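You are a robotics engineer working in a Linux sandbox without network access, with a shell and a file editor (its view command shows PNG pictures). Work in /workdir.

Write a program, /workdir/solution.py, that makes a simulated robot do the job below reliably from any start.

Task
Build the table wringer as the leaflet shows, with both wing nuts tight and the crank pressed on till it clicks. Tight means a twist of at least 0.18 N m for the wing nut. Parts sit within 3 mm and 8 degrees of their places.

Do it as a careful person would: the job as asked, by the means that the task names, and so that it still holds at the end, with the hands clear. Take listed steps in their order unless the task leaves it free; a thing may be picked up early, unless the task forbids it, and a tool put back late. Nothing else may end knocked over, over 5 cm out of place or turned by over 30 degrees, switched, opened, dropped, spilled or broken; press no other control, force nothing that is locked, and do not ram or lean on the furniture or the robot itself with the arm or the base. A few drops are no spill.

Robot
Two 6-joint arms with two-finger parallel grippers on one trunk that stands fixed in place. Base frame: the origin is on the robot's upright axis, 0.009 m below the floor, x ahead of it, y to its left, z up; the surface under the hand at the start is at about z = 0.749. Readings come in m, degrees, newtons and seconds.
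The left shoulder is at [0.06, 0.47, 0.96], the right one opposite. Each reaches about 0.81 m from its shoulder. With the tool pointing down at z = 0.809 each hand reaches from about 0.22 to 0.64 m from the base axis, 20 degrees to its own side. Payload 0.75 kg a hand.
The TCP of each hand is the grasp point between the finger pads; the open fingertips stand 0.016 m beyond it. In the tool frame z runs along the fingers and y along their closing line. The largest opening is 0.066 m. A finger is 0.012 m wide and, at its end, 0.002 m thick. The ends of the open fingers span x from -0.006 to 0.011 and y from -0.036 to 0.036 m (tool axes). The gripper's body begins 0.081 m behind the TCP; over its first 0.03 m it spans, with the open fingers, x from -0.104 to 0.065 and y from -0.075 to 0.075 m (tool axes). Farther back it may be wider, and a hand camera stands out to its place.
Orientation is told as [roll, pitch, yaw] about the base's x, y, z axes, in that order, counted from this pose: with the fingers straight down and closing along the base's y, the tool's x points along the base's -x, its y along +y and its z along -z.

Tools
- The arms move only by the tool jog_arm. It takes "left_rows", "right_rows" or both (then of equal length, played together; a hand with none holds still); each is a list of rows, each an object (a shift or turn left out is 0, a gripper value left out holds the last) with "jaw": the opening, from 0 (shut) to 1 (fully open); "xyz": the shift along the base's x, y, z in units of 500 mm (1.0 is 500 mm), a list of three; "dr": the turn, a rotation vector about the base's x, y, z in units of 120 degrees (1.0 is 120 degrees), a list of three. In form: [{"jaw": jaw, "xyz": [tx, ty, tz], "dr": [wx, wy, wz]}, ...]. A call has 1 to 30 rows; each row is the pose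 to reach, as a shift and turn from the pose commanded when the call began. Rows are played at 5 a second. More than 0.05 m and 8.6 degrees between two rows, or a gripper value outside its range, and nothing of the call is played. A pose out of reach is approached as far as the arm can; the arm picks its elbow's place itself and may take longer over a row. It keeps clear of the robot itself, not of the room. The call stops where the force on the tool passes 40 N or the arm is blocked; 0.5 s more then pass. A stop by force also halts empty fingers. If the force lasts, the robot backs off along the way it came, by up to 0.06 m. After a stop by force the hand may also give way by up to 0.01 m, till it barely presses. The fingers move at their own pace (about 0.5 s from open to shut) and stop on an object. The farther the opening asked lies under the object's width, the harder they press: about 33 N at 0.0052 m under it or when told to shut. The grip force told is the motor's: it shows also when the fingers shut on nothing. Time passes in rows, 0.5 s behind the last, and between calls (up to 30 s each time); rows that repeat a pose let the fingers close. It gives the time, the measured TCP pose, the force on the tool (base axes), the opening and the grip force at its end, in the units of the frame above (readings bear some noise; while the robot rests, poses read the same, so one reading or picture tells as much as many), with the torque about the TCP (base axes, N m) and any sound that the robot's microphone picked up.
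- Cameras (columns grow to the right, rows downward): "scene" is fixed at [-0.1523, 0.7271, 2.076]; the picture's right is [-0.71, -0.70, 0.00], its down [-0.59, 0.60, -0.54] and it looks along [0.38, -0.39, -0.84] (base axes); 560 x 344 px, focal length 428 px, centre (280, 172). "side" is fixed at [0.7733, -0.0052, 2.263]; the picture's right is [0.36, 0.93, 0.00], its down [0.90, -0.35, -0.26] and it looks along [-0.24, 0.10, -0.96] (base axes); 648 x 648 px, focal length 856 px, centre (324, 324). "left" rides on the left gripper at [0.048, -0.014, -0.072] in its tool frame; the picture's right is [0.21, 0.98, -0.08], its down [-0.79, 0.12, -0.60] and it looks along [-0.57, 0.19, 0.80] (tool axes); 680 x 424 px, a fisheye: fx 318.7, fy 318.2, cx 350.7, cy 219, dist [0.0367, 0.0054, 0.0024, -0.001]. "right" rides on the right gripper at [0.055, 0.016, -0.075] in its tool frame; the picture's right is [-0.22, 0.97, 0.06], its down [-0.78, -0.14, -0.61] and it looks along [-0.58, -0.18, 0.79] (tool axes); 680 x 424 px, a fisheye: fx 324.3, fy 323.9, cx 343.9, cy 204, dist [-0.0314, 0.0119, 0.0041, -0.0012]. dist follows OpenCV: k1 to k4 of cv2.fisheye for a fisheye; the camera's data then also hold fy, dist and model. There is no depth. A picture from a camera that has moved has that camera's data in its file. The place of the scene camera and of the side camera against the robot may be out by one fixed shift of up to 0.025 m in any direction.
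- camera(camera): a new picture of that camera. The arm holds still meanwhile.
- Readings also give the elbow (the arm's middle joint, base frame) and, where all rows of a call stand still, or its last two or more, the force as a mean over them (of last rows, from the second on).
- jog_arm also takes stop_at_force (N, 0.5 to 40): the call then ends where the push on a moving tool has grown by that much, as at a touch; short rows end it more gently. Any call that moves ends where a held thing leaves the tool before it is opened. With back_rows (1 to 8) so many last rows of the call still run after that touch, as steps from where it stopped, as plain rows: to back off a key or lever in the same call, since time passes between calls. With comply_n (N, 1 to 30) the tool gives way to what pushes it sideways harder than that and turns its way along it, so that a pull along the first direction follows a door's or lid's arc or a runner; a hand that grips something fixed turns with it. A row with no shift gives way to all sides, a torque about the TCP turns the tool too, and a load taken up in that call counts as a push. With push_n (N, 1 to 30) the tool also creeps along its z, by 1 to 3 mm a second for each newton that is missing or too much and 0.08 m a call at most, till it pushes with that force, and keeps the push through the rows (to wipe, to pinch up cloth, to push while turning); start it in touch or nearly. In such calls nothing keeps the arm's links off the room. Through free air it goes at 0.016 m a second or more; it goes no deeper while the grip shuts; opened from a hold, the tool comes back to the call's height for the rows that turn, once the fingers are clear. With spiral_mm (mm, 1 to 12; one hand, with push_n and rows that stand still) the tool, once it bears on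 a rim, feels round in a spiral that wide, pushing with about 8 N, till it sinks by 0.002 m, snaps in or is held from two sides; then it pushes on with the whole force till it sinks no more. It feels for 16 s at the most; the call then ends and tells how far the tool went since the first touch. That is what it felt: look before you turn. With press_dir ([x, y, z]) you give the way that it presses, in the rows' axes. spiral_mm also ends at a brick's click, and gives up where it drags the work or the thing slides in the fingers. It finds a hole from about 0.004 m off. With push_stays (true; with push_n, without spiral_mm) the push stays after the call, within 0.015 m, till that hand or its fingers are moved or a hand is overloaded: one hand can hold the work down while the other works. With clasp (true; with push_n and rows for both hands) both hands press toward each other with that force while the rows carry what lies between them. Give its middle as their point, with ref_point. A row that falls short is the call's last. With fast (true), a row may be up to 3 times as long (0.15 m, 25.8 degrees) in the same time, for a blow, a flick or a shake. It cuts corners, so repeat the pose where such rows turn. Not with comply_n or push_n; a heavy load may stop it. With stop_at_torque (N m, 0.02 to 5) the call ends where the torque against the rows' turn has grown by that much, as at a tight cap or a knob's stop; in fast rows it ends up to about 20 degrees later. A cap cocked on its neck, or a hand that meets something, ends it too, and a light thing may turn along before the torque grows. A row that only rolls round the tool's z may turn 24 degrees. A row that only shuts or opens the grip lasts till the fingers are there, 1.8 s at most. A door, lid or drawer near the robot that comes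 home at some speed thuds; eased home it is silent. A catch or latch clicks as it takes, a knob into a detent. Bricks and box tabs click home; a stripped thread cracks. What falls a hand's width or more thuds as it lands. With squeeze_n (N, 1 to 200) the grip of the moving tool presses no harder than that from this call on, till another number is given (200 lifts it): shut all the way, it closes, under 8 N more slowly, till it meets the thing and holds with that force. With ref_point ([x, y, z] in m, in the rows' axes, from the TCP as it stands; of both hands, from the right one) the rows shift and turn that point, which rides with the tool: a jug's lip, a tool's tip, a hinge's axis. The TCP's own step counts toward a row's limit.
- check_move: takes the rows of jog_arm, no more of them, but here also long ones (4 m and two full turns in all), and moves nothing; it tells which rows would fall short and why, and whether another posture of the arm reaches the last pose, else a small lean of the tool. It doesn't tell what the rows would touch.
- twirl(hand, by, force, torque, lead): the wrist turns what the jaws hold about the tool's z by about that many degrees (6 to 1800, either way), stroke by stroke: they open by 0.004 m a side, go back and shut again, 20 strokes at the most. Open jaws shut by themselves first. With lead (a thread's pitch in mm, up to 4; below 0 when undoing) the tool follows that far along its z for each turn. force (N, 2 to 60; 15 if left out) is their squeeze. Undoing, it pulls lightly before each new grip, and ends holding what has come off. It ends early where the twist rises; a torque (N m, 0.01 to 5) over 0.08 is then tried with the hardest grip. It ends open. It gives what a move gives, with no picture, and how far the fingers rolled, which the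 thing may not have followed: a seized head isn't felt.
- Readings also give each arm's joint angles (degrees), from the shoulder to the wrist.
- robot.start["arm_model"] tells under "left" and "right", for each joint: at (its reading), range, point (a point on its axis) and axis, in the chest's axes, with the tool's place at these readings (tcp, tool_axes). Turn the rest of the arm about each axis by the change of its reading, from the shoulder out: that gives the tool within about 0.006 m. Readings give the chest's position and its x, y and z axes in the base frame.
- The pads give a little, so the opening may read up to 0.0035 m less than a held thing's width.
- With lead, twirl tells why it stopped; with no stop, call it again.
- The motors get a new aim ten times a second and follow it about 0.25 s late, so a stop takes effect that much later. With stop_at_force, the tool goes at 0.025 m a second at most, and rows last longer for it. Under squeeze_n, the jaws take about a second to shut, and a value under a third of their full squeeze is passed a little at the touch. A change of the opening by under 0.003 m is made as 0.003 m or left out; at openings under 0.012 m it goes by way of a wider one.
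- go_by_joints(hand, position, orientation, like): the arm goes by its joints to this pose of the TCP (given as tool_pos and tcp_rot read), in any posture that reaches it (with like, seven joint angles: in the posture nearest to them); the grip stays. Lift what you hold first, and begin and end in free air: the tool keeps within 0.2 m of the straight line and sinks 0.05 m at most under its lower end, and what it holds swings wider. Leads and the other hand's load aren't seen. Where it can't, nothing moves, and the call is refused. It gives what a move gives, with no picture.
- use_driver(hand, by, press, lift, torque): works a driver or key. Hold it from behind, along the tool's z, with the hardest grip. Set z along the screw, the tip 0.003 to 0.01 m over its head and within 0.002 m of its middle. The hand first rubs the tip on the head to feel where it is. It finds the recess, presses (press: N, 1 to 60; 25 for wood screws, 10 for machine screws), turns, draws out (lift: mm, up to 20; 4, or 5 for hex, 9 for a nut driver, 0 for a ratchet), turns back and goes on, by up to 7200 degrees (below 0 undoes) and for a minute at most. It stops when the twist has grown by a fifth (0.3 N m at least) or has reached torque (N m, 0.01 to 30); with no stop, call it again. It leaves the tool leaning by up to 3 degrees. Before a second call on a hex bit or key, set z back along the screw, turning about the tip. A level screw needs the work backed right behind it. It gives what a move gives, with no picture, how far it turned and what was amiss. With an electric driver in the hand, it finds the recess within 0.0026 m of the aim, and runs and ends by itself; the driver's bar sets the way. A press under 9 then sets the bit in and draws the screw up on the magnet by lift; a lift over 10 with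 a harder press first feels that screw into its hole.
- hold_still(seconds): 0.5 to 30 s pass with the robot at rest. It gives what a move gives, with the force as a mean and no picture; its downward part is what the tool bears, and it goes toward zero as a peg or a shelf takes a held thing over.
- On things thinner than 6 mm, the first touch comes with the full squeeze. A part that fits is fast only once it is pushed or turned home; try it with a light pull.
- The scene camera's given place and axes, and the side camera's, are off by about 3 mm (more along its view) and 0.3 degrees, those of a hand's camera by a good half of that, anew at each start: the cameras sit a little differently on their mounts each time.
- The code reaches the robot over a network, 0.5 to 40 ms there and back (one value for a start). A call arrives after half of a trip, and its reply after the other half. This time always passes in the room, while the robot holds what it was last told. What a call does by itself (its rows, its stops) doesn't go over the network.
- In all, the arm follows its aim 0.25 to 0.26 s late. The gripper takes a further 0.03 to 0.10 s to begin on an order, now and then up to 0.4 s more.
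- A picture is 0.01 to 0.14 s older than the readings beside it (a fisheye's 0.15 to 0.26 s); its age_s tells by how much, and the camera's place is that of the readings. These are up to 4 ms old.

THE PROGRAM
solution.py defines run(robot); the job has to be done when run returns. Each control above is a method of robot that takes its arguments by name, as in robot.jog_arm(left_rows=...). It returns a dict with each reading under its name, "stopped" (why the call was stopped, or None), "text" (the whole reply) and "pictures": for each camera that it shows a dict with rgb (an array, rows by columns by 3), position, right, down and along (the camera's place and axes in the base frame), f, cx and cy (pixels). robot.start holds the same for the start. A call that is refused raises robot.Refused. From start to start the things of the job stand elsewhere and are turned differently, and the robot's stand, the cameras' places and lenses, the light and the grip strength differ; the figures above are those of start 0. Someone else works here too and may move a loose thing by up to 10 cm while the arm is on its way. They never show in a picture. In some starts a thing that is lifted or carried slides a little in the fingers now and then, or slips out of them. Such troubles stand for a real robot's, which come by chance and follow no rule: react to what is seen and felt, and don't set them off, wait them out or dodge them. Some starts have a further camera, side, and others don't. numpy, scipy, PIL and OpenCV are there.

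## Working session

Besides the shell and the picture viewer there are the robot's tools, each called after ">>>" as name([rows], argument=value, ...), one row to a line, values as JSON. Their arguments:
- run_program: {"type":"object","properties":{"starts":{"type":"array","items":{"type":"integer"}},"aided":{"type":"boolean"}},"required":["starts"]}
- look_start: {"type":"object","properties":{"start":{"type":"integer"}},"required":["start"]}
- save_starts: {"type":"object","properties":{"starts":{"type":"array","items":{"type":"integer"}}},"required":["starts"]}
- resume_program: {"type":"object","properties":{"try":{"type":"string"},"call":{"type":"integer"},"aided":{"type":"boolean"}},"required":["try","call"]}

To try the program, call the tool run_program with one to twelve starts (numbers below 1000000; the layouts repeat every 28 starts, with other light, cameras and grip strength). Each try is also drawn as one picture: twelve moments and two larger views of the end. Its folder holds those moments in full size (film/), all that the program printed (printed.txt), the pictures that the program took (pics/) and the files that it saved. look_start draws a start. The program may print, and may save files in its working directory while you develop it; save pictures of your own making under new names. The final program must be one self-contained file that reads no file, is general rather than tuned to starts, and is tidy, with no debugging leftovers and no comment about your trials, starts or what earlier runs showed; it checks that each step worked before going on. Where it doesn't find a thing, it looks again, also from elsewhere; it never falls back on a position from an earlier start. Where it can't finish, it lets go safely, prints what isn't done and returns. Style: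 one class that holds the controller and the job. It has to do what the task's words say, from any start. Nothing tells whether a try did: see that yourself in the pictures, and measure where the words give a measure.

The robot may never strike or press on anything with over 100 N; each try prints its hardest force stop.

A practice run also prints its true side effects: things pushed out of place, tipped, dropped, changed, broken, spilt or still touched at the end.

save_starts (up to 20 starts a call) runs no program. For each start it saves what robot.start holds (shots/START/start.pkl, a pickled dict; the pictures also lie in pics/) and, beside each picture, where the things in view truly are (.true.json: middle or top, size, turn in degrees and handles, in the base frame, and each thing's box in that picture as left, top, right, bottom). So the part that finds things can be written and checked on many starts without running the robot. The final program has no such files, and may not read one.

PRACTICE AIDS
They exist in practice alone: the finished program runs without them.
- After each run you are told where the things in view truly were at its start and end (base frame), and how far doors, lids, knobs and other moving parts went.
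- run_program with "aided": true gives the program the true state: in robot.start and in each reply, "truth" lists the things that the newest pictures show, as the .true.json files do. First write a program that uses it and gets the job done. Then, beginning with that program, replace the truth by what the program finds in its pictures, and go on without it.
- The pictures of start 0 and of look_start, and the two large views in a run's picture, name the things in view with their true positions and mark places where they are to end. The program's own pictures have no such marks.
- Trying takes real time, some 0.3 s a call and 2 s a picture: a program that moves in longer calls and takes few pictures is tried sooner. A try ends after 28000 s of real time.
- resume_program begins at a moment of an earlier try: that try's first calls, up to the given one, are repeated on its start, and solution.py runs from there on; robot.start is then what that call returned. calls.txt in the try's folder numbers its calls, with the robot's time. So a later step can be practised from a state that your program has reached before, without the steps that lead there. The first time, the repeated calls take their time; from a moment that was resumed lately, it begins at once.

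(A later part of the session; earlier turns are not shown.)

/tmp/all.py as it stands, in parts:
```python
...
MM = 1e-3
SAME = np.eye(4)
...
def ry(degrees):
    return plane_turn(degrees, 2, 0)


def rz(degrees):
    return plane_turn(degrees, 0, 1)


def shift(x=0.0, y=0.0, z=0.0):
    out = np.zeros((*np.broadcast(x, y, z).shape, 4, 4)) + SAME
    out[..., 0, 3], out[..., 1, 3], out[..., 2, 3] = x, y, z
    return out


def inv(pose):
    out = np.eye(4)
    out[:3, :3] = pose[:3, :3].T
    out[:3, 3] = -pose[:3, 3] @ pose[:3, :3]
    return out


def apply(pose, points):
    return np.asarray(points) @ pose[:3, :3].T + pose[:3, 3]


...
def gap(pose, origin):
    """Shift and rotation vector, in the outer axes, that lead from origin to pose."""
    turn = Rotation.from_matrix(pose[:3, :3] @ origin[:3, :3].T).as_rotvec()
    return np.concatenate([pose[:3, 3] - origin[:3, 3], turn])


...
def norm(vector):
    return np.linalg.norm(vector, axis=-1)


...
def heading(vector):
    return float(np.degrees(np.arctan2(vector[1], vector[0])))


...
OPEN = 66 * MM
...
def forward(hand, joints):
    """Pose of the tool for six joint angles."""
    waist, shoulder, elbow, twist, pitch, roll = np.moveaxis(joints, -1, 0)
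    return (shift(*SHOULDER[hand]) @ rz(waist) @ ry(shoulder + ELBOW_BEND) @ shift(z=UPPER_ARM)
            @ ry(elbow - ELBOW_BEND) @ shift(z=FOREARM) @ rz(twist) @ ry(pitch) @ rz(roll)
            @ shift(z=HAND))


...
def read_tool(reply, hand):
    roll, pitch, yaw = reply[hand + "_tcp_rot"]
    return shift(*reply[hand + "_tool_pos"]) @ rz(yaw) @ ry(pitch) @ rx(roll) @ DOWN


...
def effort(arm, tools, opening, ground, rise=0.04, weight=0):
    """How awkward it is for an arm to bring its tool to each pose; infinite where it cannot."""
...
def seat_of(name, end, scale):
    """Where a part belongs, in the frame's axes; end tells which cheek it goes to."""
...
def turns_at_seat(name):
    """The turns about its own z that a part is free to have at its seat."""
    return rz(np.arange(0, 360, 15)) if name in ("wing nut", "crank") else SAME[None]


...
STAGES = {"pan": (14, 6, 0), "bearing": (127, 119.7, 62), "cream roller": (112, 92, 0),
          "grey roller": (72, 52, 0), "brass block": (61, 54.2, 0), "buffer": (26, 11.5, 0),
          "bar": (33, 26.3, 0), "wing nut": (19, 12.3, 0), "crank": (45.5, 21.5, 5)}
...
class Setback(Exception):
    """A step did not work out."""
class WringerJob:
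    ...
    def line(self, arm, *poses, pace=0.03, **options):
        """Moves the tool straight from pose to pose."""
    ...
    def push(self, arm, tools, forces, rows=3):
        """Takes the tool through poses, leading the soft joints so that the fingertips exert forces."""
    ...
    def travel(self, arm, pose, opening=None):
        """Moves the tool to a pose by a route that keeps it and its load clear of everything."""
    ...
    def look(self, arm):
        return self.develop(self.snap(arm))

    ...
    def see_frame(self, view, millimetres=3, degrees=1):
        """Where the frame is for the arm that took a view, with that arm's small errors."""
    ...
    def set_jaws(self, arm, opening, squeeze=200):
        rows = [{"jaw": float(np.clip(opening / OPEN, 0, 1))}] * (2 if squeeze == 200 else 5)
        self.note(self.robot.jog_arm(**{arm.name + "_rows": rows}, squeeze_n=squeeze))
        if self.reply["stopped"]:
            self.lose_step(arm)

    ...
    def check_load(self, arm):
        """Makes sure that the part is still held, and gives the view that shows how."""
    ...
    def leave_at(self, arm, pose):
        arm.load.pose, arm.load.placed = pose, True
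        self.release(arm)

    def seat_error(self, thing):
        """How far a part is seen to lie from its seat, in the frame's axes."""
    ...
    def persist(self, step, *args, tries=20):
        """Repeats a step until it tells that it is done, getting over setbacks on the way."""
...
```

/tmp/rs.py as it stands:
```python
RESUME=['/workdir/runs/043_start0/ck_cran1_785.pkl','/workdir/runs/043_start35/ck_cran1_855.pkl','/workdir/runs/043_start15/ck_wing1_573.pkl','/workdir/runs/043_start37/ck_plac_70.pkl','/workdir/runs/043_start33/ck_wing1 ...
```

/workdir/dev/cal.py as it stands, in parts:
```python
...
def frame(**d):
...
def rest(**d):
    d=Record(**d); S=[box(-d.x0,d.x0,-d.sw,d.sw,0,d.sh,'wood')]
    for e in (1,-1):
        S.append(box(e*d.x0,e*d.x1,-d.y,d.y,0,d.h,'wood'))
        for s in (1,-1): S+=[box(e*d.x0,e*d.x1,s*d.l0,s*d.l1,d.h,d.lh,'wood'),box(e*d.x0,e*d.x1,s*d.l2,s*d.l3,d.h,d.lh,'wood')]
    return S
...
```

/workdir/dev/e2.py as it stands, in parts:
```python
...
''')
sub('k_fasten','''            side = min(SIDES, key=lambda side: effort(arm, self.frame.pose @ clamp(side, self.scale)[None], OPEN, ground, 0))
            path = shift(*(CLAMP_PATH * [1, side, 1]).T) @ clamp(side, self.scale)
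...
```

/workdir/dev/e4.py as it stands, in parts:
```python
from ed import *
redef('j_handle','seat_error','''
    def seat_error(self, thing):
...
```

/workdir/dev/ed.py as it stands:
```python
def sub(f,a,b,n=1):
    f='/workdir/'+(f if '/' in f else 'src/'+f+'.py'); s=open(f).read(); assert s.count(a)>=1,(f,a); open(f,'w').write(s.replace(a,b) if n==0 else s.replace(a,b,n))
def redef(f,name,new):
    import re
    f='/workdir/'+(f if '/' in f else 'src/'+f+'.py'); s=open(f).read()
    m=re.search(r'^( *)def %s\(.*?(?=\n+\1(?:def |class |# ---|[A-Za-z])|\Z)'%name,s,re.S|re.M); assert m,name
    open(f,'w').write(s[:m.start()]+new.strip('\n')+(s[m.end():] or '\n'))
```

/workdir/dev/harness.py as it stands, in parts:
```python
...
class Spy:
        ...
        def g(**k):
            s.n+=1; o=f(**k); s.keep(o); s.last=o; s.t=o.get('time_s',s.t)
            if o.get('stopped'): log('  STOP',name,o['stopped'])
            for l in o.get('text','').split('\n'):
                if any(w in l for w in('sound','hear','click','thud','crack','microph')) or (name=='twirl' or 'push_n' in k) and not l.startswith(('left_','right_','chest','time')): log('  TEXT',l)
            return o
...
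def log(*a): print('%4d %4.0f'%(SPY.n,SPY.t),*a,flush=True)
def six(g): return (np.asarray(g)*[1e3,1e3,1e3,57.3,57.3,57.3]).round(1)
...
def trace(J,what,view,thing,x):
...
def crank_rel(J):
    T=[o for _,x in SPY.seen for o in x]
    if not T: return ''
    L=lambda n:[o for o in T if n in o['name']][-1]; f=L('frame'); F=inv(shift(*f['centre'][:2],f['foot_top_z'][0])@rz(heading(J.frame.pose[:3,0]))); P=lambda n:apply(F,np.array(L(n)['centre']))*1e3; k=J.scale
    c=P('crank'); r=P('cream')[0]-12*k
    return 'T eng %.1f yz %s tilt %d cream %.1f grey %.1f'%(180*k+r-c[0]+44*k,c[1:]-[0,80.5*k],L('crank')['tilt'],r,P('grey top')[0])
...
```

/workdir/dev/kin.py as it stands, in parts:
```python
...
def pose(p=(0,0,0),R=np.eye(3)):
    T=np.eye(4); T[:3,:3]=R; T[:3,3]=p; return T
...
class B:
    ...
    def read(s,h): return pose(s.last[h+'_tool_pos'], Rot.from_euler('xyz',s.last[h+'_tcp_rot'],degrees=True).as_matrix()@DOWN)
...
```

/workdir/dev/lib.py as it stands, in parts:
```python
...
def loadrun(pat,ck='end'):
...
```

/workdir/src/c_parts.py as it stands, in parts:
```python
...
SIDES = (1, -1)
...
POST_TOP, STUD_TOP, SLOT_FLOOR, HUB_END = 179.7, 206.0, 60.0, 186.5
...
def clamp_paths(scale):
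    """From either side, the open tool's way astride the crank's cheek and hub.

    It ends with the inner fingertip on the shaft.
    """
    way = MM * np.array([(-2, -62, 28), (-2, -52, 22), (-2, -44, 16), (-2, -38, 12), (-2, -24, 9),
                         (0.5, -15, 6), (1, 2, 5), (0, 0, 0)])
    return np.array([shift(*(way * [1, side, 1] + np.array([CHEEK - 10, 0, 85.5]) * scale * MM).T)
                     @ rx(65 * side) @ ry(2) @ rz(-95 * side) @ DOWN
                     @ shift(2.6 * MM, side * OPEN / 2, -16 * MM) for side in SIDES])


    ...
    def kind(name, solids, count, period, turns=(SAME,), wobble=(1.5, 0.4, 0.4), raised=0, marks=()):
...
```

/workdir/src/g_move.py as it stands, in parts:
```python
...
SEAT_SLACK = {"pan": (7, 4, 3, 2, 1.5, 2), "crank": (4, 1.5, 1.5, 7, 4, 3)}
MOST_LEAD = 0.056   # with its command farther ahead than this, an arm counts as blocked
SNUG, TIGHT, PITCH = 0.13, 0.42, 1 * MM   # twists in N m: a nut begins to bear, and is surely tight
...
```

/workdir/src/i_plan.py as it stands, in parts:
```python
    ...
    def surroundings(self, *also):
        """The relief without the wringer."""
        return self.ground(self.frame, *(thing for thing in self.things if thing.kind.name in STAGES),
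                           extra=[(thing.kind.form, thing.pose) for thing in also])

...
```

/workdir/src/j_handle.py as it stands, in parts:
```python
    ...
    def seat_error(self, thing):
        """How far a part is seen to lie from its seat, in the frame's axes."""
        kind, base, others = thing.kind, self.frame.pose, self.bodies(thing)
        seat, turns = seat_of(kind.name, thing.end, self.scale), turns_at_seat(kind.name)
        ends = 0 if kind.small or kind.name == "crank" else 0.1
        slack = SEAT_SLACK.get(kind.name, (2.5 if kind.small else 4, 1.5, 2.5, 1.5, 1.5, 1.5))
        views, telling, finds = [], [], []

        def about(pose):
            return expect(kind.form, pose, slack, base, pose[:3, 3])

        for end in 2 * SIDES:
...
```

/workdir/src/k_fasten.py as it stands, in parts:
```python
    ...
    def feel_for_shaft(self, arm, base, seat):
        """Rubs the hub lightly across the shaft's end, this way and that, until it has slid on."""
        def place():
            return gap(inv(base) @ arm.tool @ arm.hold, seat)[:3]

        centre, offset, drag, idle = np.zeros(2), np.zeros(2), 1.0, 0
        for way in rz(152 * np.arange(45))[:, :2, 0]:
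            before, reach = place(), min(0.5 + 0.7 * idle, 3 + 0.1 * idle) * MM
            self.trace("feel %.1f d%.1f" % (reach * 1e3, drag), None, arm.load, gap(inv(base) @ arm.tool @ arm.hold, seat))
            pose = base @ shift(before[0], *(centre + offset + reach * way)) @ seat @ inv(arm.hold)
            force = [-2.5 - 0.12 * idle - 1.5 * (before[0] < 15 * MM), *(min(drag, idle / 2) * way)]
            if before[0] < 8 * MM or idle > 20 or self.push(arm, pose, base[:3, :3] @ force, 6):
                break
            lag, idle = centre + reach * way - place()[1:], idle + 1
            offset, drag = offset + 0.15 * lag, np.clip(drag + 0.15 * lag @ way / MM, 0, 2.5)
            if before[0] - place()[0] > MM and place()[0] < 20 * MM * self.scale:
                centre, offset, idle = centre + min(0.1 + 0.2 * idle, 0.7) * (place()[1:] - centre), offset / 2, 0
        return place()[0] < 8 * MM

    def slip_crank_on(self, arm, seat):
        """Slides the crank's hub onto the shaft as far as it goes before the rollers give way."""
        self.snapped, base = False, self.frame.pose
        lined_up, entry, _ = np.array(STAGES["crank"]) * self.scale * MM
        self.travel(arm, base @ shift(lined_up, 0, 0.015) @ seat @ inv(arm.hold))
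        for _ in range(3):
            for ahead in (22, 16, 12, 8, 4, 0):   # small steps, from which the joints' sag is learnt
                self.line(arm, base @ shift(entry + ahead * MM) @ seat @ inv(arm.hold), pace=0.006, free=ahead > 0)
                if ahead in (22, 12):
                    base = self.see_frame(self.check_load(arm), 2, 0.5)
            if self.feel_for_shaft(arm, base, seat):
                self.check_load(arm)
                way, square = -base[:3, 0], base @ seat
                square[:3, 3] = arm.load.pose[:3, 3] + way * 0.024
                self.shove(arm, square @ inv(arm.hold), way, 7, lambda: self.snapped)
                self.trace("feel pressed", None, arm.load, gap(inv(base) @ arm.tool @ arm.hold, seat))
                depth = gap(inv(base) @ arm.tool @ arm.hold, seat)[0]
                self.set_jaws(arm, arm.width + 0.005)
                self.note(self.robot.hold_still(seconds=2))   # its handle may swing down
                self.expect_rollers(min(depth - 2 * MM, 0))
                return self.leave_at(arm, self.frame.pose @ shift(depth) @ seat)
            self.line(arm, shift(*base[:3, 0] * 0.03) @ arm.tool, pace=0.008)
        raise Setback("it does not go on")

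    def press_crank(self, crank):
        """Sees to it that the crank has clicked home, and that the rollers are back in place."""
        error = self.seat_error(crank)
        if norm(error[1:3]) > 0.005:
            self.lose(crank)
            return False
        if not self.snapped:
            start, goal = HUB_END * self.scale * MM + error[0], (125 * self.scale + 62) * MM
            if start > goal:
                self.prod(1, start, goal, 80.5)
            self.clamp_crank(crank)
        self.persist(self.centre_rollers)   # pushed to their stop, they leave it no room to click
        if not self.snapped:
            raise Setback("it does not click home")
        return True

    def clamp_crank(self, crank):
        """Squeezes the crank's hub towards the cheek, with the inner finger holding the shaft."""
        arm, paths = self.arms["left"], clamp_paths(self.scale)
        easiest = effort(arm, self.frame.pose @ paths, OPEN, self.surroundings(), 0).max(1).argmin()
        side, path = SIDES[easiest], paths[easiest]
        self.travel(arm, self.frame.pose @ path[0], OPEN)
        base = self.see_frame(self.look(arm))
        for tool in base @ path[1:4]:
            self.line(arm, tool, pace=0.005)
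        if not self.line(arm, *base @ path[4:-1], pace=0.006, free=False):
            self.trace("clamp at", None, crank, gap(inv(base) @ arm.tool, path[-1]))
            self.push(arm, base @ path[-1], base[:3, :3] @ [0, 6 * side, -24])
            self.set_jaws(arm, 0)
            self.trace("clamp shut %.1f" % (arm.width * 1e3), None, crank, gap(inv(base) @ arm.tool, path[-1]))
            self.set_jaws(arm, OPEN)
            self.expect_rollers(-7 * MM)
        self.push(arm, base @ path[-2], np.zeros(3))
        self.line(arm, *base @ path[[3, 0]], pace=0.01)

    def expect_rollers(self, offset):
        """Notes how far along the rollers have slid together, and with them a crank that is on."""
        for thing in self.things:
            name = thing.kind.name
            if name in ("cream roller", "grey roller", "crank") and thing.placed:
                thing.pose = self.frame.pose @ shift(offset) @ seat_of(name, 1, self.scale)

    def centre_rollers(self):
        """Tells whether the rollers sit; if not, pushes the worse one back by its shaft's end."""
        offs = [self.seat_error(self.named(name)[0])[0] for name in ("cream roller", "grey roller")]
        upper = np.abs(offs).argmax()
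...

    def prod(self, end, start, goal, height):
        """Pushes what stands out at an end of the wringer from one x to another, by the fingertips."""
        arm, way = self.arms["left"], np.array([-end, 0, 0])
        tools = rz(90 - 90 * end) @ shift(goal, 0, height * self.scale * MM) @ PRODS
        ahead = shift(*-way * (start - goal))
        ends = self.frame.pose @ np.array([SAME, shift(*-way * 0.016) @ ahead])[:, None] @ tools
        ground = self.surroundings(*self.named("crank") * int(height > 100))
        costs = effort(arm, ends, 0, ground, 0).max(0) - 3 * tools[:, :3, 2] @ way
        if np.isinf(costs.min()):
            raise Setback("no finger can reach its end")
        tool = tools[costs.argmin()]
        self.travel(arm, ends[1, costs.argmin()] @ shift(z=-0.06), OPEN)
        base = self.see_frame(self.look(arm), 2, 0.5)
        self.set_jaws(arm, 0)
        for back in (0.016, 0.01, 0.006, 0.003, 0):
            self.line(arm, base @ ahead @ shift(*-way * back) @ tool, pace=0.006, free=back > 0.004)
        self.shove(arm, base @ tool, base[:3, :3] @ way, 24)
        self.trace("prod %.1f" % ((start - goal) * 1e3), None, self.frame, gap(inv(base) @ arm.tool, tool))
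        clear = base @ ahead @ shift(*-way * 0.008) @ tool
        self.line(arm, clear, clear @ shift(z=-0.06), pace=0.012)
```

```bash
cd /workdir/dev && cat > ct.py <<'E'
from lib import *
J,V,seen=loadrun(sys.argv[1]); a,b=map(int,sys.argv[2:4]); k=J.scale
for n,T in seen:
    if a<=n<=b:
        L=lambda s:[o for m,x in seen if m<=n for o in x if s in o['name']][-1]; f=L('frame'); F=inv(shift(*f['centre'][:2],f['foot_top_z'][0])@rz(heading(J.frame.pose[:3,0]))); P=lambda s:apply(F,np.array(L(s)['centre']))*1e3
        c=P('crank'); r=P('cream')[0]-12*k; print('%d e%.0f y%.0f z%.0f t%d;'%(n,180*k+r-c[0]+44*k,c[1],c[2]-80.5*k,L('crank')['tilt']),end=' ')
print()
E
python ct.py 056_start12 895 902; python ct.py 056_start5 732 738; python ct.py 056_start18 1040 1046;  python ct.py 056_start18 1101 1107; python ct.py 056_start9 1064 1070; python ct.py 056_start22 748 754; python ct.py 056_start3 908 914; python ct.py 056_start3 935 944; awk '$1>=773&&$1<=778' ../runs/056_start22/moves.txt | tr -s ' '| sed 's/sag.*q \[/q [/; s/lag.*//'; awk '$1>=932&&$1<=942' ../runs/056_start3/moves.txt | tr -s ' '| sed 's/sag.*q \[/q [/; s/lag.*//'; ls ../runs/056_start22/v077* ../runs/056_start3/v093*
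```

```text
895 e20 y10 z-22 t90; 896 e13 y6 z-34 t101; 897 e13 y6 z-34 t101; 898 e13 y6 z-34 t101; 899 e13 y6 z-34 t101; 900 e13 y6 z-34 t101; 901 e13 y6 z-34 t101; 902 e13 y6 z-34 t101; 
732 e12 y16 z-18 t91; 733 e12 y7 z-33 t102; 734 e12 y7 z-33 t102; 735 e12 y7 z-33 t102; 736 e12 y7 z-33 t102; 737 e12 y7 z-33 t102; 738 e12 y7 z-33 t102; 
1040 e22 y28 z10 t90; 1041 e4 y-34 z-72 t86; 1042 e4 y-34 z-72 t86; 1043 e4 y-34 z-72 t86; 1044 e4 y-34 z-72 t86; 1045 e4 y-34 z-72 t86; 1046 e4 y-34 z-72 t86; 
1101 e23 y-22 z-19 t90; 1102 e16 y5 z-33 t97; 1103 e16 y5 z-33 t97; 1104 e16 y5 z-33 t97; 1105 e16 y3 z-33 t97; 1106 e16 y3 z-33 t97; 1107 e16 y3 z-33 t97; 
1064 e20 y28 z8 t91; 1065 e18 y1 z-32 t96; 1066 e18 y1 z-32 t96; 1067 e18 y1 z-32 t96; 1068 e18 y-3 z-33 t97; 1069 e18 y-3 z-33 t97; 1070 e18 y-3 z-33 t97; 
748 e19 y17 z10 t90; 749 e16 y-10 z-31 t98; 750 e16 y-10 z-31 t98; 751 e16 y-10 z-31 t98; 752 e16 y-10 z-31 t98; 753 e16 y-10 z-31 t98; 754 e16 y-10 z-31 t98; 
908 e22 y28 z10 t90; 909 e15 y-5 z-31 t97; 910 e15 y-5 z-31 t97; 911 e15 y-5 z-31 t97; 912 e15 y-5 z-31 t97; 913 e15 y-5 z-31 t97; 914 e15 y-5 z-31 t97; 
935 e22 y-0 z-29 t91; 936 e22 y-0 z-29 t91; 937 e21 y1 z-29 t92; 938 e21 y3 z-29 t92; 939 e12 y9 z-36 t101; 940 e8 y11 z-37 t100; 941 e21 y49 z-67 t86; 942 e21 y49 z-67 t86; 943 e21 y49 z-67 t86; 944 e21 y49 z-67 t86; 
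773 travel clamp_crank 11 dq [ 7.6 -29.9 66.6 60.3 -37.6 -57.8] eq [ 0. -0.7 0.8 0.5 0.2 -0.7] err [-2.9 -0. 2.4 -0.1 -0.4 -0. ] q [-58.7 23.1 130.8 114.9 52.7 30.1] 
775 line clamp_crank 5 dq [ 1.4 2.1 -1.9 1.2 -0.8 0.3] eq [ 0.2 -0.2 -0.1 0.7 -0.3 -0.5] err [ 2.1 0.4 2.1 -0.2 -0.5 -0.3] q [-57. 25. 128.8 117. 51.6 29.7] 
776 line clamp_crank 4 dq [ 0.8 1.9 -1.2 0.7 0. -0.1] eq [-0. -0.3 -0.1 0.1 -0.2 0.2] err [ 1.2 -0.7 2.1 0. -0.1 -0.3] q [-56.2 26.6 127.6 117.7 51.4 29.8] 
777 line clamp_crank 4 dq [ 0.8 1.4 -1. 0.8 -0. -0.6] eq [-0.3 0.3 -0.3 -0.3 0.3 -0. ] err [ 1.1 -1. -0.3 0.1 -0.2 0.1] q [-55.6 28.3 126.3 118.3 51.7 29.2] 
778 line clamp_crank 13 dq [ 4.5 3.9 -7.1 2.5 -3.5 2.4] eq [-3.7 0.1 0.4 -0.3 -0.4 -0.6] err [ 3.3 -31.9 -4.2 -0.8 0.4 -3.4] q [-54.9 32.3 119.7 120.5 47.8 31. ] 
932 travel clamp_crank 8 dq [-34.3 32.5 -48.3 18.7 39.2 -40.7] eq [-0.1 0.5 -0. 0.1 0.1 0.4] err [-0.8 -0. -2.9 -0.2 0.4 -0.3] q [ 28.3 46.7 78.2 -24.7 117.8 -9.2] 
934 line clamp_crank 4 dq [-0.1 -0.9 2.9 0. -2.3 0.8] eq [ 0.1 0.2 0.3 -0.1 -0. -0. ] err [-1.5 0.6 -1.7 -0. 0.5 0.2] q [ 28.4 46.2 81.4 -24.7 115.5 -8.5] 
935 line clamp_crank 4 dq [-0.4 -0.7 2.1 0.1 -1.9 0.5] eq [ 0.1 0.1 0.3 -0.1 -0.2 -0.1] err [-0.8 0.2 -1.2 0. 0.2 0.3] q [ 28.1 45.5 83.7 -24.8 113.4 -8.2] 
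936 line clamp_crank 3 dq [-0.3 -0.5 1.5 0.1 -1.2 0.5] eq [-0.2 -0. -0.1 0. 0. -0.2] err [ 0.3 -0.9 0.2 0.2 -0.1 -0.1] q [ 27.6 45. 85.1 -24.6 112.3 -7.9] 
937 line clamp_crank 13 dq [-1. -4.5 11.5 -0.3 -6.8 1.8] eq [ 0.6 -1.1 -1.5 -0.3 -0.9 -0.6] err [12.6 1.5 3.8 0.5 -3.3 1.2] q [ 27.1 39.5 95.1 -25.2 104.6 -6.7] 
938 push clamp_crank 4 dq [-1.5 3.3 1.3 1.3 -1.1 0.8] eq [ 1.4 -2.8 -1.6 -1.2 1.2 -1.2] err [15. 3.3 19.5 -0.1 -2.9 2.5] q [ 27. 40. 94.8 -25. 104.7 -7.2] 
941 push clamp_crank 4 dq [1.1 0.1 2.4 0.8 1.6 2.1] eq [-0. -0.1 0.3 -0.6 -0.1 -0. ] err [-0.6 -2.1 0.3 -0.4 0.1 0.5] q [ 26.5 40.5 96.9 -25.5 105.3 -6.1] 
942 line clamp_crank 11 dq [ 2.1 6.3 -19. 0.8 12.5 -3. ] eq [-0.1 -0. -0.4 -0.7 0.3 0. ] err [ 1.5 -2.4 2.1 -0.6 -0.1 0.2] q [ 28.5 46.8 77.5 -25.4 118.1 -9.1] 
../runs/056_start22/v0774.jpg
../runs/056_start3/v0933.jpg
```

```bash
cd /workdir/dev && cat > xe.py <<'E'
def main(J):
    R=J.robot; X=J.frame.pose[:3,0]; F=inv(J.frame.pose); T0=F@read_tool(J.reply,'left')
    print('tool',(T0[:3,:3]*100).round())
    def go(what,rows,**k):
        r=R.jog_arm(left_rows=rows,**k); log(what,six(gap(F@read_tool(r,'left'),T0)),'w%.1f g%.0f'%(r['left_width']*1e3,r['left_grasp_force']),F[:3,:3]@r['left_ft_force'],crank_rel(J)); return r
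    exec(open('/workdir/dev/exp.txt').read())
E
cat > exp.txt <<'E'
go('still',[{}])
for q in (8,4,2,1): r=go('sq%d'%q,[{'jaw':0}]*4,squeeze_n=q)
go('open',[{'jaw':(r['left_width']+.003)/.066}])
go('open',[{'jaw':(r['left_width']+.008)/.066}])
E
echo "RESUME=['$(ls /workdir/runs/056_start12/ck_cran1*)']" > /tmp/rs.py; ./mk dev/harness.py /tmp/rs.py dev/xe.py; sed -n '893,898p' ../runs/056_start12/calls.txt | cut -c1-200
```

```text
893 1380.7 s jog_arm
894 1381.8 s jog_arm
895 1383.5 s jog_arm
896 1384.7 s jog_arm
897 1387.2 s hold_still
898 1388.3 s jog_arm
```

>>> resume_program(try="056_start12", call=895, aided=true)

```text
start 12: the program ran to its end; ended at 1392 s after 7 calls; force stops 0; side effects: the hand isn't clear of wringer saddle; picture: runs/057_start12/film.png
truly, at the start (base frame, m): green wringer frame middle [0.567, 0.266, 0.835], turned 93.0 degrees; white drip pan middle [0.636, 0.558, 0.741], turned 8.0 degrees; wooden bearing block middle [0.507, 0.494, 0.742], turned -73.0 degrees; wooden bearing block middle [0.485, -0.263, 0.742], turned -140.0 degrees; brass pressure block middle [0.36, -0.167, 0.755], turned -86.0 degrees; brass pressure block middle [0.706, 0.198, 0.755], turned 116.0 degrees; red rubber buffer middle [0.577, 0.085, 0.742], turned 102.0 degrees; red rubber buffer middle [0.579, 0.775, 0.742], turned 168.0 degrees; cream drive roller middle [0.441, 0.27, 0.758], turned 3.0 degrees; grey top roller middle [0.369, 0.278, 0.758], turned -177.0 degrees; green top bar middle [0.632, 0.677, 0.739], turned 20.0 degrees; wing nut middle [0.578, -0.191, 0.74], turned 93.0 degrees; wing nut middle [0.395, -0.027, 0.74], turned 16.0 degrees; green wringer crank middle [0.49, -0.017, 0.745], turned 18.0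 degrees; wooden roller rest middle [0.406, 0.28, 0.746], turned -87.0 degrees
truly, at the end (base frame, m): green wringer frame middle [0.552, 0.517, 0.835], turned 86.0 degrees; white drip pan middle [0.552, 0.518, 0.749], turned -94.0 degrees; wooden bearing block middle [0.563, 0.65, 0.802], turned 86.0 degrees; wooden bearing block middle [0.542, 0.382, 0.802], turned 85.0 degrees; brass pressure block middle [0.542, 0.382, 0.878], turned 86.0 degrees; brass pressure block middle [0.562, 0.65, 0.878], turned 86.0 degrees; red rubber buffer middle [0.544, 0.382, 0.901], turned 139.0 degrees; red rubber buffer middle [0.562, 0.651, 0.901], turned -164.0 degrees; cream drive roller middle [0.553, 0.528, 0.814], turned 175.0 degrees; grey top roller middle [0.553, 0.514, 0.853], turned -5.0 degrees; green top bar middle [0.552, 0.517, 0.919], turned 85.0 degrees; wing nut middle [0.521, 0.384, 0.936], turned 1.0 degrees; wing nut middle [0.541, 0.652, 0.936], turned 89.0 degrees; green wringer crank middle [0.563, 0.726, 0.778], turned -93.0 degrees; pen pot middle [0.948, 0.808, 0.782], turned -68.0 degrees; masking tape middle [0.965, 0.659, 0.745], turned -98.0 degrees
```

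```bash
cd /workdir; cat runs/057*/out.txt | tr -s ' '
```

```text
 847 1384 resumed /workdir/runs/056_start12/ck_cran1_847.pkl
tool [[-86. 0. -50.]
 [ 34. 74. -58.]
 [ 37. -67. -64.]]
 848 1384 still [-0. 0.1 0. 0. 0. 0. ] w25.2 g33 [ 0.8 0.7 -5. ] T eng 20.1 yz [ 10. -22.1] tilt 90 cream -0.9 grey -2.9
 849 1386 sq8 [ 0. 0. 0. -0. -0.1 0. ] w25.8 g8 [ 2. -0.9 -4.4] T eng 20.1 yz [ 10. -22.1] tilt 90 cream -0.9 grey -2.9
 850 1387 sq4 [ 0.1 0. 0. -0.2 -0.2 -0.2] w25.8 g4 [ 2.9 0.2 -5. ] T eng 20.1 yz [ 10. -22.1] tilt 90 cream -0.9 grey -2.9
 851 1388 sq2 [ 0.1 0. 0. -0.2 -0.2 -0.2] w25.8 g4 [ 1.7 -0.5 -3.9] T eng 20.1 yz [ 10. -22.1] tilt 90 cream -0.9 grey -2.9
 852 1390 sq1 [ 0.2 0.1 -0.2 -0. -0.3 -0.2] w25.8 g4 [ 2.1 0.6 -3.5] T eng 19.1 yz [ 10.1 -23.1] tilt 90 cream -0.9 grey -2.9
 853 1391 open [-1. -1.5 1.4 -0.3 -0.2 -0.2] w29.0 g0 [ 1.9 -0.9 -4.8] T eng 12.7 yz [ 3.5 -35.1] tilt 102 cream -0.9 grey -2.9
 854 1392 open [-1.8 -2. 1.8 -0.2 -0.2 -0.2] w34.0 g0 [ 0.9 -0.8 -2.1] T eng 12.7 yz [ 3.5 -35.1] tilt 102 cream -0.9 grey -2.9
 854 1392 == checkpoint end cpu 1
```

```bash
cd /workdir/dev && cat > exp.txt <<'E'
for i in range(12):
    r=go('back',[{'xyz':(X*.002/.5).tolist()}]*2)
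    if gap(F@read_tool(r,'left'),T0)[0]>.0022: break
go('open',[{'jaw':(r['left_width']+.005)/.066}])
go('still',[{}]*10)
E

```

```text
(no output)
```

>>> resume_program(try="056_start12", call=895, aided=true)

```text
start 12: the program ran to its end; ended at 1393 s after 9 calls; force stops 0; side effects: wringer crank is still touched; picture: runs/058_start12/film.png
truly, at the start (base frame, m): green wringer frame middle [0.567, 0.266, 0.835], turned 93.0 degrees; white drip pan middle [0.636, 0.558, 0.741], turned 8.0 degrees; wooden bearing block middle [0.507, 0.494, 0.742], turned -73.0 degrees; wooden bearing block middle [0.485, -0.263, 0.742], turned -140.0 degrees; brass pressure block middle [0.36, -0.167, 0.755], turned -86.0 degrees; brass pressure block middle [0.706, 0.198, 0.755], turned 116.0 degrees; red rubber buffer middle [0.577, 0.085, 0.742], turned 102.0 degrees; red rubber buffer middle [0.579, 0.775, 0.742], turned 168.0 degrees; cream drive roller middle [0.441, 0.27, 0.758], turned 3.0 degrees; grey top roller middle [0.369, 0.278, 0.758], turned -177.0 degrees; green top bar middle [0.632, 0.677, 0.739], turned 20.0 degrees; wing nut middle [0.578, -0.191, 0.74], turned 93.0 degrees; wing nut middle [0.395, -0.027, 0.74], turned 16.0 degrees; green wringer crank middle [0.49, -0.017, 0.745], turned 18.0 degrees; wooden roller rest middle [0.406, 0.28, 0.746], turned -87.0 degrees
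truly, at the end (base frame, m): green wringer frame middle [0.552, 0.517, 0.835], turned 86.0 degrees; white drip pan middle [0.552, 0.518, 0.749], turned -94.0 degrees; wooden bearing block middle [0.563, 0.65, 0.802], turned 86.0 degrees; wooden bearing block middle [0.542, 0.382, 0.802], turned 85.0 degrees; brass pressure block middle [0.542, 0.382, 0.878], turned 86.0 degrees; brass pressure block middle [0.562, 0.651, 0.878], turned 86.0 degrees; red rubber buffer middle [0.543, 0.382, 0.901], turned 138.0 degrees; red rubber buffer middle [0.562, 0.651, 0.901], turned -164.0 degrees; cream drive roller middle [0.553, 0.529, 0.814], turned 175.0 degrees; grey top roller middle [0.553, 0.515, 0.853], turned -4.0 degrees; green top bar middle [0.552, 0.517, 0.919], turned 85.0 degrees; wing nut middle [0.521, 0.384, 0.936], turned 1.0 degrees; wing nut middle [0.541, 0.652, 0.936], turned 89.0 degrees; green wringer crank middle [0.563, 0.723, 0.788], turned 177.0 degrees; pen pot middle [0.948, 0.808, 0.782], turned -68.0 degrees; masking tape middle [0.965, 0.659, 0.745], turned -98.0 degrees
```

```bash
cd /workdir; tail -n +5 runs/058*/out.txt | tr -s ' '
```

```text
 848 1384 back [ 0.4 0. 0.2 -0.1 -0.2 -0.1] w25.2 g33 [-1.4 4.3 -4.9] T eng 19.1 yz [ 10.1 -22.1] tilt 90 cream -0.9 grey -2.9
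 849 1386 back [ 0.6 0.1 0.9 0.1 -0.4 -0.4] w25.2 g33 [-4.8 6.5 -6.5] T eng 19.1 yz [ 10.1 -22.1] tilt 89 cream -0.9 grey -3.0
 850 1386 back [ 1. 0.1 2.2 0.3 -0.5 -0.7] w25.2 g33 [-8.4 8.3 -6.9] T eng 18.1 yz [ 10.1 -20.1] tilt 89 cream -0.9 grey -2.9
 851 1387 back [ 1.2 0.1 2.3 0.5 -0.5 -1. ] w25.2 g33 [-8.9 8.8 -7.2] T eng 18.1 yz [ 10.1 -20.1] tilt 89 cream -0.9 grey -2.9
 852 1388 back [ 1.5 0.1 2.3 0.5 -0.4 -1.2] w25.2 g32 [-8.3 8.4 -6.1] T eng 18.1 yz [ 10.1 -20.1] tilt 89 cream -0.9 grey -2.9
 853 1389 back [ 1.9 0.2 2. 0.7 -0.4 -1.4] w25.2 g33 [-11.1 11.2 -7.4] T eng 18.1 yz [ 10.1 -20.1] tilt 90 cream -0.9 grey -2.9
 854 1390 back [ 2.4 -0. 1.9 0.8 -0.2 -1.7] w25.2 g33 [-12.2 14.1 -6. ] T eng 18.1 yz [ 10.2 -20.1] tilt 90 cream 0.1 grey -2.9
 855 1391 open [ 9.1 -0.9 4.3 0.3 -0.9 -1. ] w30.8 g2 [-3.7 4.7 -4. ] T eng 16.7 yz [ 3.3 -25.1] tilt 91 cream 0.1 grey -1.9
 856 1394 still [ 9.2 -0.9 4.3 0.3 -0.9 -1. ] w30.8 g2 [-4.1 5.3 -3.4] T eng 16.7 yz [ 3.3 -25.1] tilt 91 cream 0.1 grey -1.9
 856 1394 == checkpoint end cpu 0
```

```bash
cd /workdir/dev && cat > xe.py <<'E'
import re
def main(J):
    R=J.robot; X=J.frame.pose[:3,0]; F=inv(J.frame.pose); T0=F@read_tool(J.reply,'left'); arm=J.arms['left']
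    def sync(run,n):
        l=[l for l in open('/workdir/runs/%s/moves.txt'%run) if int(l.split()[0])<=n][-1]; g=lambda k:np.array(re.search(r' %s \[([^]]*)\]'%k,l)[1].split(),float)
        a=J.arms['left' if ' left ' in l else 'right']; a.command=forward(a.name,a.joints-g('lag')/10); a.sag=g('sag'); a.aim=a.joints-g('eq'); J.busy=a; return a
    def say(what): r=J.reply; log(what,six(gap(F@read_tool(r,arm.name),T0)),'w%.1f g%.0f'%(r[arm.name+'_width']*1e3,r[arm.name+'_grasp_force']),crank_rel(J))
    exec(open('/workdir/dev/exp.txt').read())
E
cat > exp.txt <<'E'
sync('056_start12',895); rest=arm.tool; way=-np.sign(rest[2,1])*rest[:3,1]
J.push(arm,rest,8*way); say('side')
J.set_jaws(arm,0,4); say('sq')
J.set_jaws(arm,arm.width+.005); say('open')
for t in (.8,.6,.5,.4,.3,.2,.1,0): J.push(arm,rest,8*t*way,4); say('ease%.1f'%t)
E
./mk dev/harness.py /tmp/rs.py dev/xe.py
```

```text
(no output)
```

>>> resume_program(try="056_start12", call=895, aided=true)

```text
start 12: the program ran to its end; ended at 1398 s after 11 calls; force stops 0; side effects: wringer crank is still touched; picture: runs/059_start12/film.png
truly, at the start (base frame, m): green wringer frame middle [0.567, 0.266, 0.835], turned 93.0 degrees; white drip pan middle [0.636, 0.558, 0.741], turned 8.0 degrees; wooden bearing block middle [0.507, 0.494, 0.742], turned -73.0 degrees; wooden bearing block middle [0.485, -0.263, 0.742], turned -140.0 degrees; brass pressure block middle [0.36, -0.167, 0.755], turned -86.0 degrees; brass pressure block middle [0.706, 0.198, 0.755], turned 116.0 degrees; red rubber buffer middle [0.577, 0.085, 0.742], turned 102.0 degrees; red rubber buffer middle [0.579, 0.775, 0.742], turned 168.0 degrees; cream drive roller middle [0.441, 0.27, 0.758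], turned 3.0 degrees; grey top roller middle [0.369, 0.278, 0.758], turned -177.0 degrees; green top bar middle [0.632, 0.677, 0.739], turned 20.0 degrees; wing nut middle [0.578, -0.191, 0.74], turned 93.0 degrees; wing nut middle [0.395, -0.027, 0.74], turned 16.0 degrees; green wringer crank middle [0.49, -0.017, 0.745], turned 18.0 degrees; wooden roller rest middle [0.406, 0.28, 0.746], turned -87.0 degrees
truly, at the end (base frame, m): green wringer frame middle [0.552, 0.517, 0.835], turned 86.0 degrees; white drip pan middle [0.552, 0.518, 0.749], turned -94.0 degrees; wooden bearing block middle [0.563, 0.65, 0.802], turned 86.0 degrees; wooden bearing block middle [0.542, 0.382, 0.802], turned 85.0 degrees; brass pressure block middle [0.543, 0.382, 0.878], turned 86.0 degrees; brass pressure block middle [0.563, 0.65, 0.878], turned 85.0 degrees; red rubber buffer middle [0.544, 0.382, 0.901], turned 139.0 degrees; red rubber buffer middle [0.564, 0.651, 0.901], turned -164.0 degrees; cream drive roller middle [0.553, 0.528, 0.814], turned 175.0 degrees; grey top roller middle [0.553, 0.514, 0.853], turned -4.0 degrees; green top bar middle [0.552, 0.517, 0.919], turned 85.0 degrees; wing nut middle [0.521, 0.384, 0.936], turned 1.0 degrees; wing nut middle [0.541, 0.652, 0.936], turned 89.0 degrees; green wringer crank middle [0.564, 0.72, 0.785], turned -168.0 degrees; pen pot middle [0.948, 0.808, 0.782], turned -68.0 degrees; masking tape middle [0.965, 0.659, 0.745], turned -98.0 degrees
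```

```bash
cd /workdir; tail -n +2 runs/059*/out.txt | tr -s ' '
```

```text
 848 1385 side [ 1.1 1. -1.1 0.1 -0.3 -0.1] w25.2 g33 T eng 19.2 yz [ 11.1 -23.1] tilt 90 cream -0.9 grey -2.9
 849 1386 sq [ 1.5 1.4 -1.3 0.2 -0.3 -0. ] w25.8 g6 T eng 19.3 yz [ 12.1 -23.1] tilt 90 cream -0.9 grey -2.9
 850 1387 open [ 5.2 5.1 -2.7 0.5 -0.3 0.4] w31.4 g2 T eng 16.8 yz [ 5.2 -27.1] tilt 92 cream -0.9 grey -2.9
 851 1389 ease0.8 [ 5.6 4.5 -1.9 0.3 -0.4 0.3] w30.9 g1 T eng 18.7 yz [ 4.1 -28.1] tilt 94 cream -0.9 grey -2.9
 852 1390 ease0.6 [ 6.4 3.6 -1. 0.2 -0.5 0.4] w30.8 g0 T eng 18.7 yz [ 4.1 -28.1] tilt 94 cream -1.0 grey -2.9
 853 1391 ease0.5 [ 6.3 3.5 -0.9 0.3 -0.4 0.4] w30.8 g0 T eng 18.7 yz [ 4.1 -28.1] tilt 94 cream -1.0 grey -2.9
 854 1393 ease0.4 [ 5.9 2.1 0.5 -0.1 -0.4 0.5] w30.8 g0 T eng 18.7 yz [ 4.1 -28.1] tilt 94 cream -1.0 grey -2.9
 855 1394 ease0.3 [ 4.5 0.6 2.1 -0.1 -0.4 0.3] w30.8 g1 T eng 18.6 yz [ 3.1 -28.1] tilt 94 cream -1.0 grey -2.9
 856 1395 ease0.2 [ 4.5 0.5 2.1 0.1 -0.3 0.3] w30.8 g1 T eng 18.7 yz [ 3.1 -28.1] tilt 94 cream -0.9 grey -2.9
 857 1397 ease0.1 [ 4.3 -0.1 2.1 -0.1 -0.4 0.3] w30.9 g1 T eng 18.7 yz [ 3.1 -28.1] tilt 94 cream -0.9 grey -2.9
 858 1398 ease0.0 [ 4.2 -0.5 2.1 -0.3 -0.6 0.1] w30.9 g1 T eng 18.6 yz [ 2.1 -28.1] tilt 94 cream -0.9 grey -2.9
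 858 1398 == checkpoint end cpu 0
```

```bash
cd /workdir/dev && python - <<'E'
from ed import *
sub('k_fasten','if before[0] < 8 * MM or idle > 20 or self.push(arm, pose, base[:3, :3] @ force, 6):',
 'if idle > np.interp(before[0] / MM, [3, 7, 9], [-1, 3, 20]) or self.push(arm, pose, base[:3, :3] @ force, 6):')
redef('k_fasten','slip_crank_on','''
    def slip_crank_on(self, arm, seat):
        """Slides the crank's hub onto the shaft, up to its catch."""
        self.snapped, base = False, self.frame.pose
        lined_up, entry, _ = np.array(STAGES["crank"]) * self.scale * MM
        self.travel(arm, base @ shift(lined_up, 0, 0.015) @ seat @ inv(arm.hold))
        for _ in range(3):
            for ahead in (22, 16, 12, 8, 4, 0):   # small steps, from which the joints' sag is learnt
                self.line(arm, base @ shift(entry + ahead * MM) @ seat @ inv(arm.hold), pace=0.006, free=ahead > 0)
                if ahead in (22, 12):
                    base = self.see_frame(self.check_load(arm), 2, 0.5)
            if self.feel_for_shaft(arm, base, seat) and self.check_load(arm) and self.feel_for_shaft(arm, base, seat):
                depth = gap(inv(base) @ arm.tool @ arm.hold, seat)[0]
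                self.ease_off_crank(arm, -base[:3, 0])
                self.expect_rollers(min(depth - 2 * MM, 0))
                return self.leave_at(arm, self.frame.pose @ shift(depth) @ seat_of("crank", 1, self.scale))
            self.line(arm, shift(*base[:3, 0] * 0.03) @ arm.tool, pace=0.008)
        raise Setback("it does not go on")

    def ease_off_crank(self, arm, inward):
        """Lets go with a finger braking the hub, so that the handle sinks without shaking it off."""
        resting, width, side = arm.tool, arm.width, np.copysign(1, -arm.tool[2, 1])
        self.set_jaws(arm, 0, 4)
        for room in (0.002, 0.004, 0.006):
            self.push(arm, resting @ shift(y=side * room), 7 * side * resting[:3, 1] + inward)
            self.set_jaws(arm, width + 2 * room)
            self.trace("feel open", None, arm.load, gap(arm.tool, resting))
        self.push(arm, resting, inward, 50)
        self.trace("feel eased", None, arm.load, gap(arm.tool, resting))
''')
redef('k_fasten','press_crank','''
    def press_crank(self, crank):
        """Sees to it that the crank has clicked home, and that the rollers are back in place."""
        if not self.snapped:
            error, hub = self.seat_error(crank), HUB_END * self.scale * MM
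            start, goal = hub + error[0], (125 * self.scale + 61) * MM
            if start > goal + MM:
                self.prod(1, start, goal, 80.5, droop=0.022 * max(error[4], 0))
            self.clamp_crank(crank)
        self.persist(self.centre_rollers)   # pushed to their stop, they leave it no room to click
        if not self.snapped:
            raise Setback("it does not click home")
        return True
''')
redef('k_fasten','clamp_crank','''
    def clamp_crank(self, crank):
        """Squeezes the crank's hub towards the cheek, with the inner finger holding the shaft."""
        arm, paths = self.arms["left"], clamp_paths(self.scale)
        easiest = effort(arm, self.frame.pose @ paths, OPEN, self.surroundings(), 0).max(1).argmin()
        side, path = SIDES[easiest], paths[easiest]
        self.travel(arm, self.frame.pose @ path[0], OPEN)
        base = self.see_frame(self.look(arm))
        for tool in base @ path[1:4]:
            self.line(arm, tool, pace=0.005)
        for tool, lean in zip(base @ path[4:], (0, 2.5, 2)):   # it feels its way along the cheek
            astride = not self.push(arm, tool, lean * base[:3, 0], 6) and norm(gap(arm.tool, tool)[:2]) < 0.007
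            self.trace("clamp at", None, crank, gap(inv(base) @ arm.tool, inv(base) @ tool))
            if not astride:
                break
        else:
            self.push(arm, base @ path[-1], base[:3, :3] @ [0, 6 * side, -24])
            self.set_jaws(arm, 0)
            self.trace("clamp shut %.1f" % (arm.width * 1e3), None, crank, gap(inv(base) @ arm.tool, path[-1]))
            if not self.snapped:   # let go at once, the catch would throw the crank off
                self.set_jaws(arm, 0, 2)
            self.set_jaws(arm, OPEN)
            self.push(arm, tool, base[:3, 0])
            self.expect_rollers(-5 * MM)
        self.push(arm, base @ path[5], base[:3, 0] * astride, 6)
        self.line(arm, *base @ path[[3, 0]], pace=0.01)
        if not astride:
            raise Setback("the fingers do not get astride its hub")
''')
sub('c_parts','''[(-2, -62, 28), (-2, -52, 22), (-2, -44, 16), (-2, -38, 12), (-2, -24, 9),
                         (0.5, -15, 6), (1, 2, 5), (0, 0, 0)]''','''[(-5, -62, 28), (-5, -52, 22), (-5, -44, 16), (-5, -38, 12), (-5, -24, 9),
                         (0, -22, 8), (0, 2, 5), (0, 0, 0)]''')
sub('k_fasten','def prod(self, end, start, goal, height):','def prod(self, end, start, goal, height, droop=0.0):')
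sub('k_fasten','ahead = shift(*-way * (start - goal))','ahead = shift(end * (start - goal), 0, -droop)')
sub('j_handle','seat, turns = seat_of(kind.name, thing.end, self.scale), turns_at_seat(kind.name)','seat, turns = seat_of(kind.name, thing.end, self.scale), HANGS if kind.name == "crank" else [SAME]')
sub('g_move','MOST_LEAD =','''# How a loose crank may hang on its shaft: slid outwards, drooping and turned.
HANGS = [shift(z=out * MM) @ ry(0.8 * out) @ rz(turn) for out in (0, 6, 11, 16) for turn in range(-45, 46, 15)]
MOST_LEAD =''')
E
sed -n 10,43p ../src/c_parts.py; sed -n 60,79p ../src/c_parts.py
```

```text
def frame_solids():
    solids = [box(-155, 155, -68, 68, 0, 7, "green")]
    for end in SIDES:
        x0, x1 = end * CHEEK - 10, end * CHEEK + 10
        solids += [box(end * 101.5, end * 104.5, -49.5, 49.5, 7, 13, "green"),
                   box(-101.5, 101.5, end * 46.5, end * 49.5, 7, 13, "green"),
                   prism([(-62, 7), (62, 7), (31, 40), (-31, 40)], 0, x0, x1, "green"),
                   box(x0, x1, -6.75, 6.75, 40, SLOT_FLOOR, "green"),
                   lathe((end * CHEEK, STUD, 0), 2,
                         [(POST_TOP, 3), (STUD_TOP - 1, 3), (STUD_TOP, 2)], "steel")]
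        for s in SIDES:
            post = [(s * 6.75, 40), (s * 31, 40), (s * 31, 156), (s * 13, 156), (s * 6.75, 148)]
            solids += [prism(post, 0, x0, x1, "green"),
                       box(x0, x1, s * 13, s * 31, 156, POST_TOP, "green")]
    return solids


def pan_solids():
    def ring(x, y, c):
        half = [(x, y - c), (x - c, y), (c - x, y), (-x, y - c)]
        return half + [(-a, -b) for a, b in half]
    outer, inner = ring(100, 45, 3.5), ring(97.5, 42.5, 2.5)
    walls = [prism([outer[i - 1], outer[i], inner[i], inner[i - 1]], 2, 0, 18, "white")
             for i in range(8)]
    return [prism(inner, 2, 0, 2, "white"), *walls]


def bearing_solids():
    ears = [box(a * 11.2, a * 15.7, b * 6, b * 17, 0, 20, "wood") for a in SIDES for b in SIDES]
    return [box(-15.7, 15.7, -6, 6, 0, 15.5, "wood"), *ears]



def bar_solids(z=0):
    solids = [box(-115, 115, -16, 16, z, z + 14, "green")]
    for end in SIDES:
        solids += [box(end * 115, end * 155, -31, 31, z, z + 14, "green"),
                   lathe((end * CHEEK, STUD, z), 2, [(13, 4.25), (14.05, 4.25)], "black")]
    return solids


def nut_solids():
    wing = np.array([(6.5, 2.6), (12, 5.1), (18.8, 16.2), (18.6, 20.5), (13.8, 21.7), (6.5, 11.9)])
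    wings = [prism(wing * (s, 1), 0, -1.85, 1.85, "mirror") for s in SIDES]
    return [*tube(7.85, 3.4, 12.5, "mirror"), *wings]


def crank_solids():
    return [lathe((0, 0, 0), 2, [(0, 13), (28, 13)], "green"), box(0, 64, -8, 8, 23, 28, "green"),
            lathe((56, 0, 0), 2, [(28, 8), (48, 10.5), (68, 11), (88, 8)], "red")]
```

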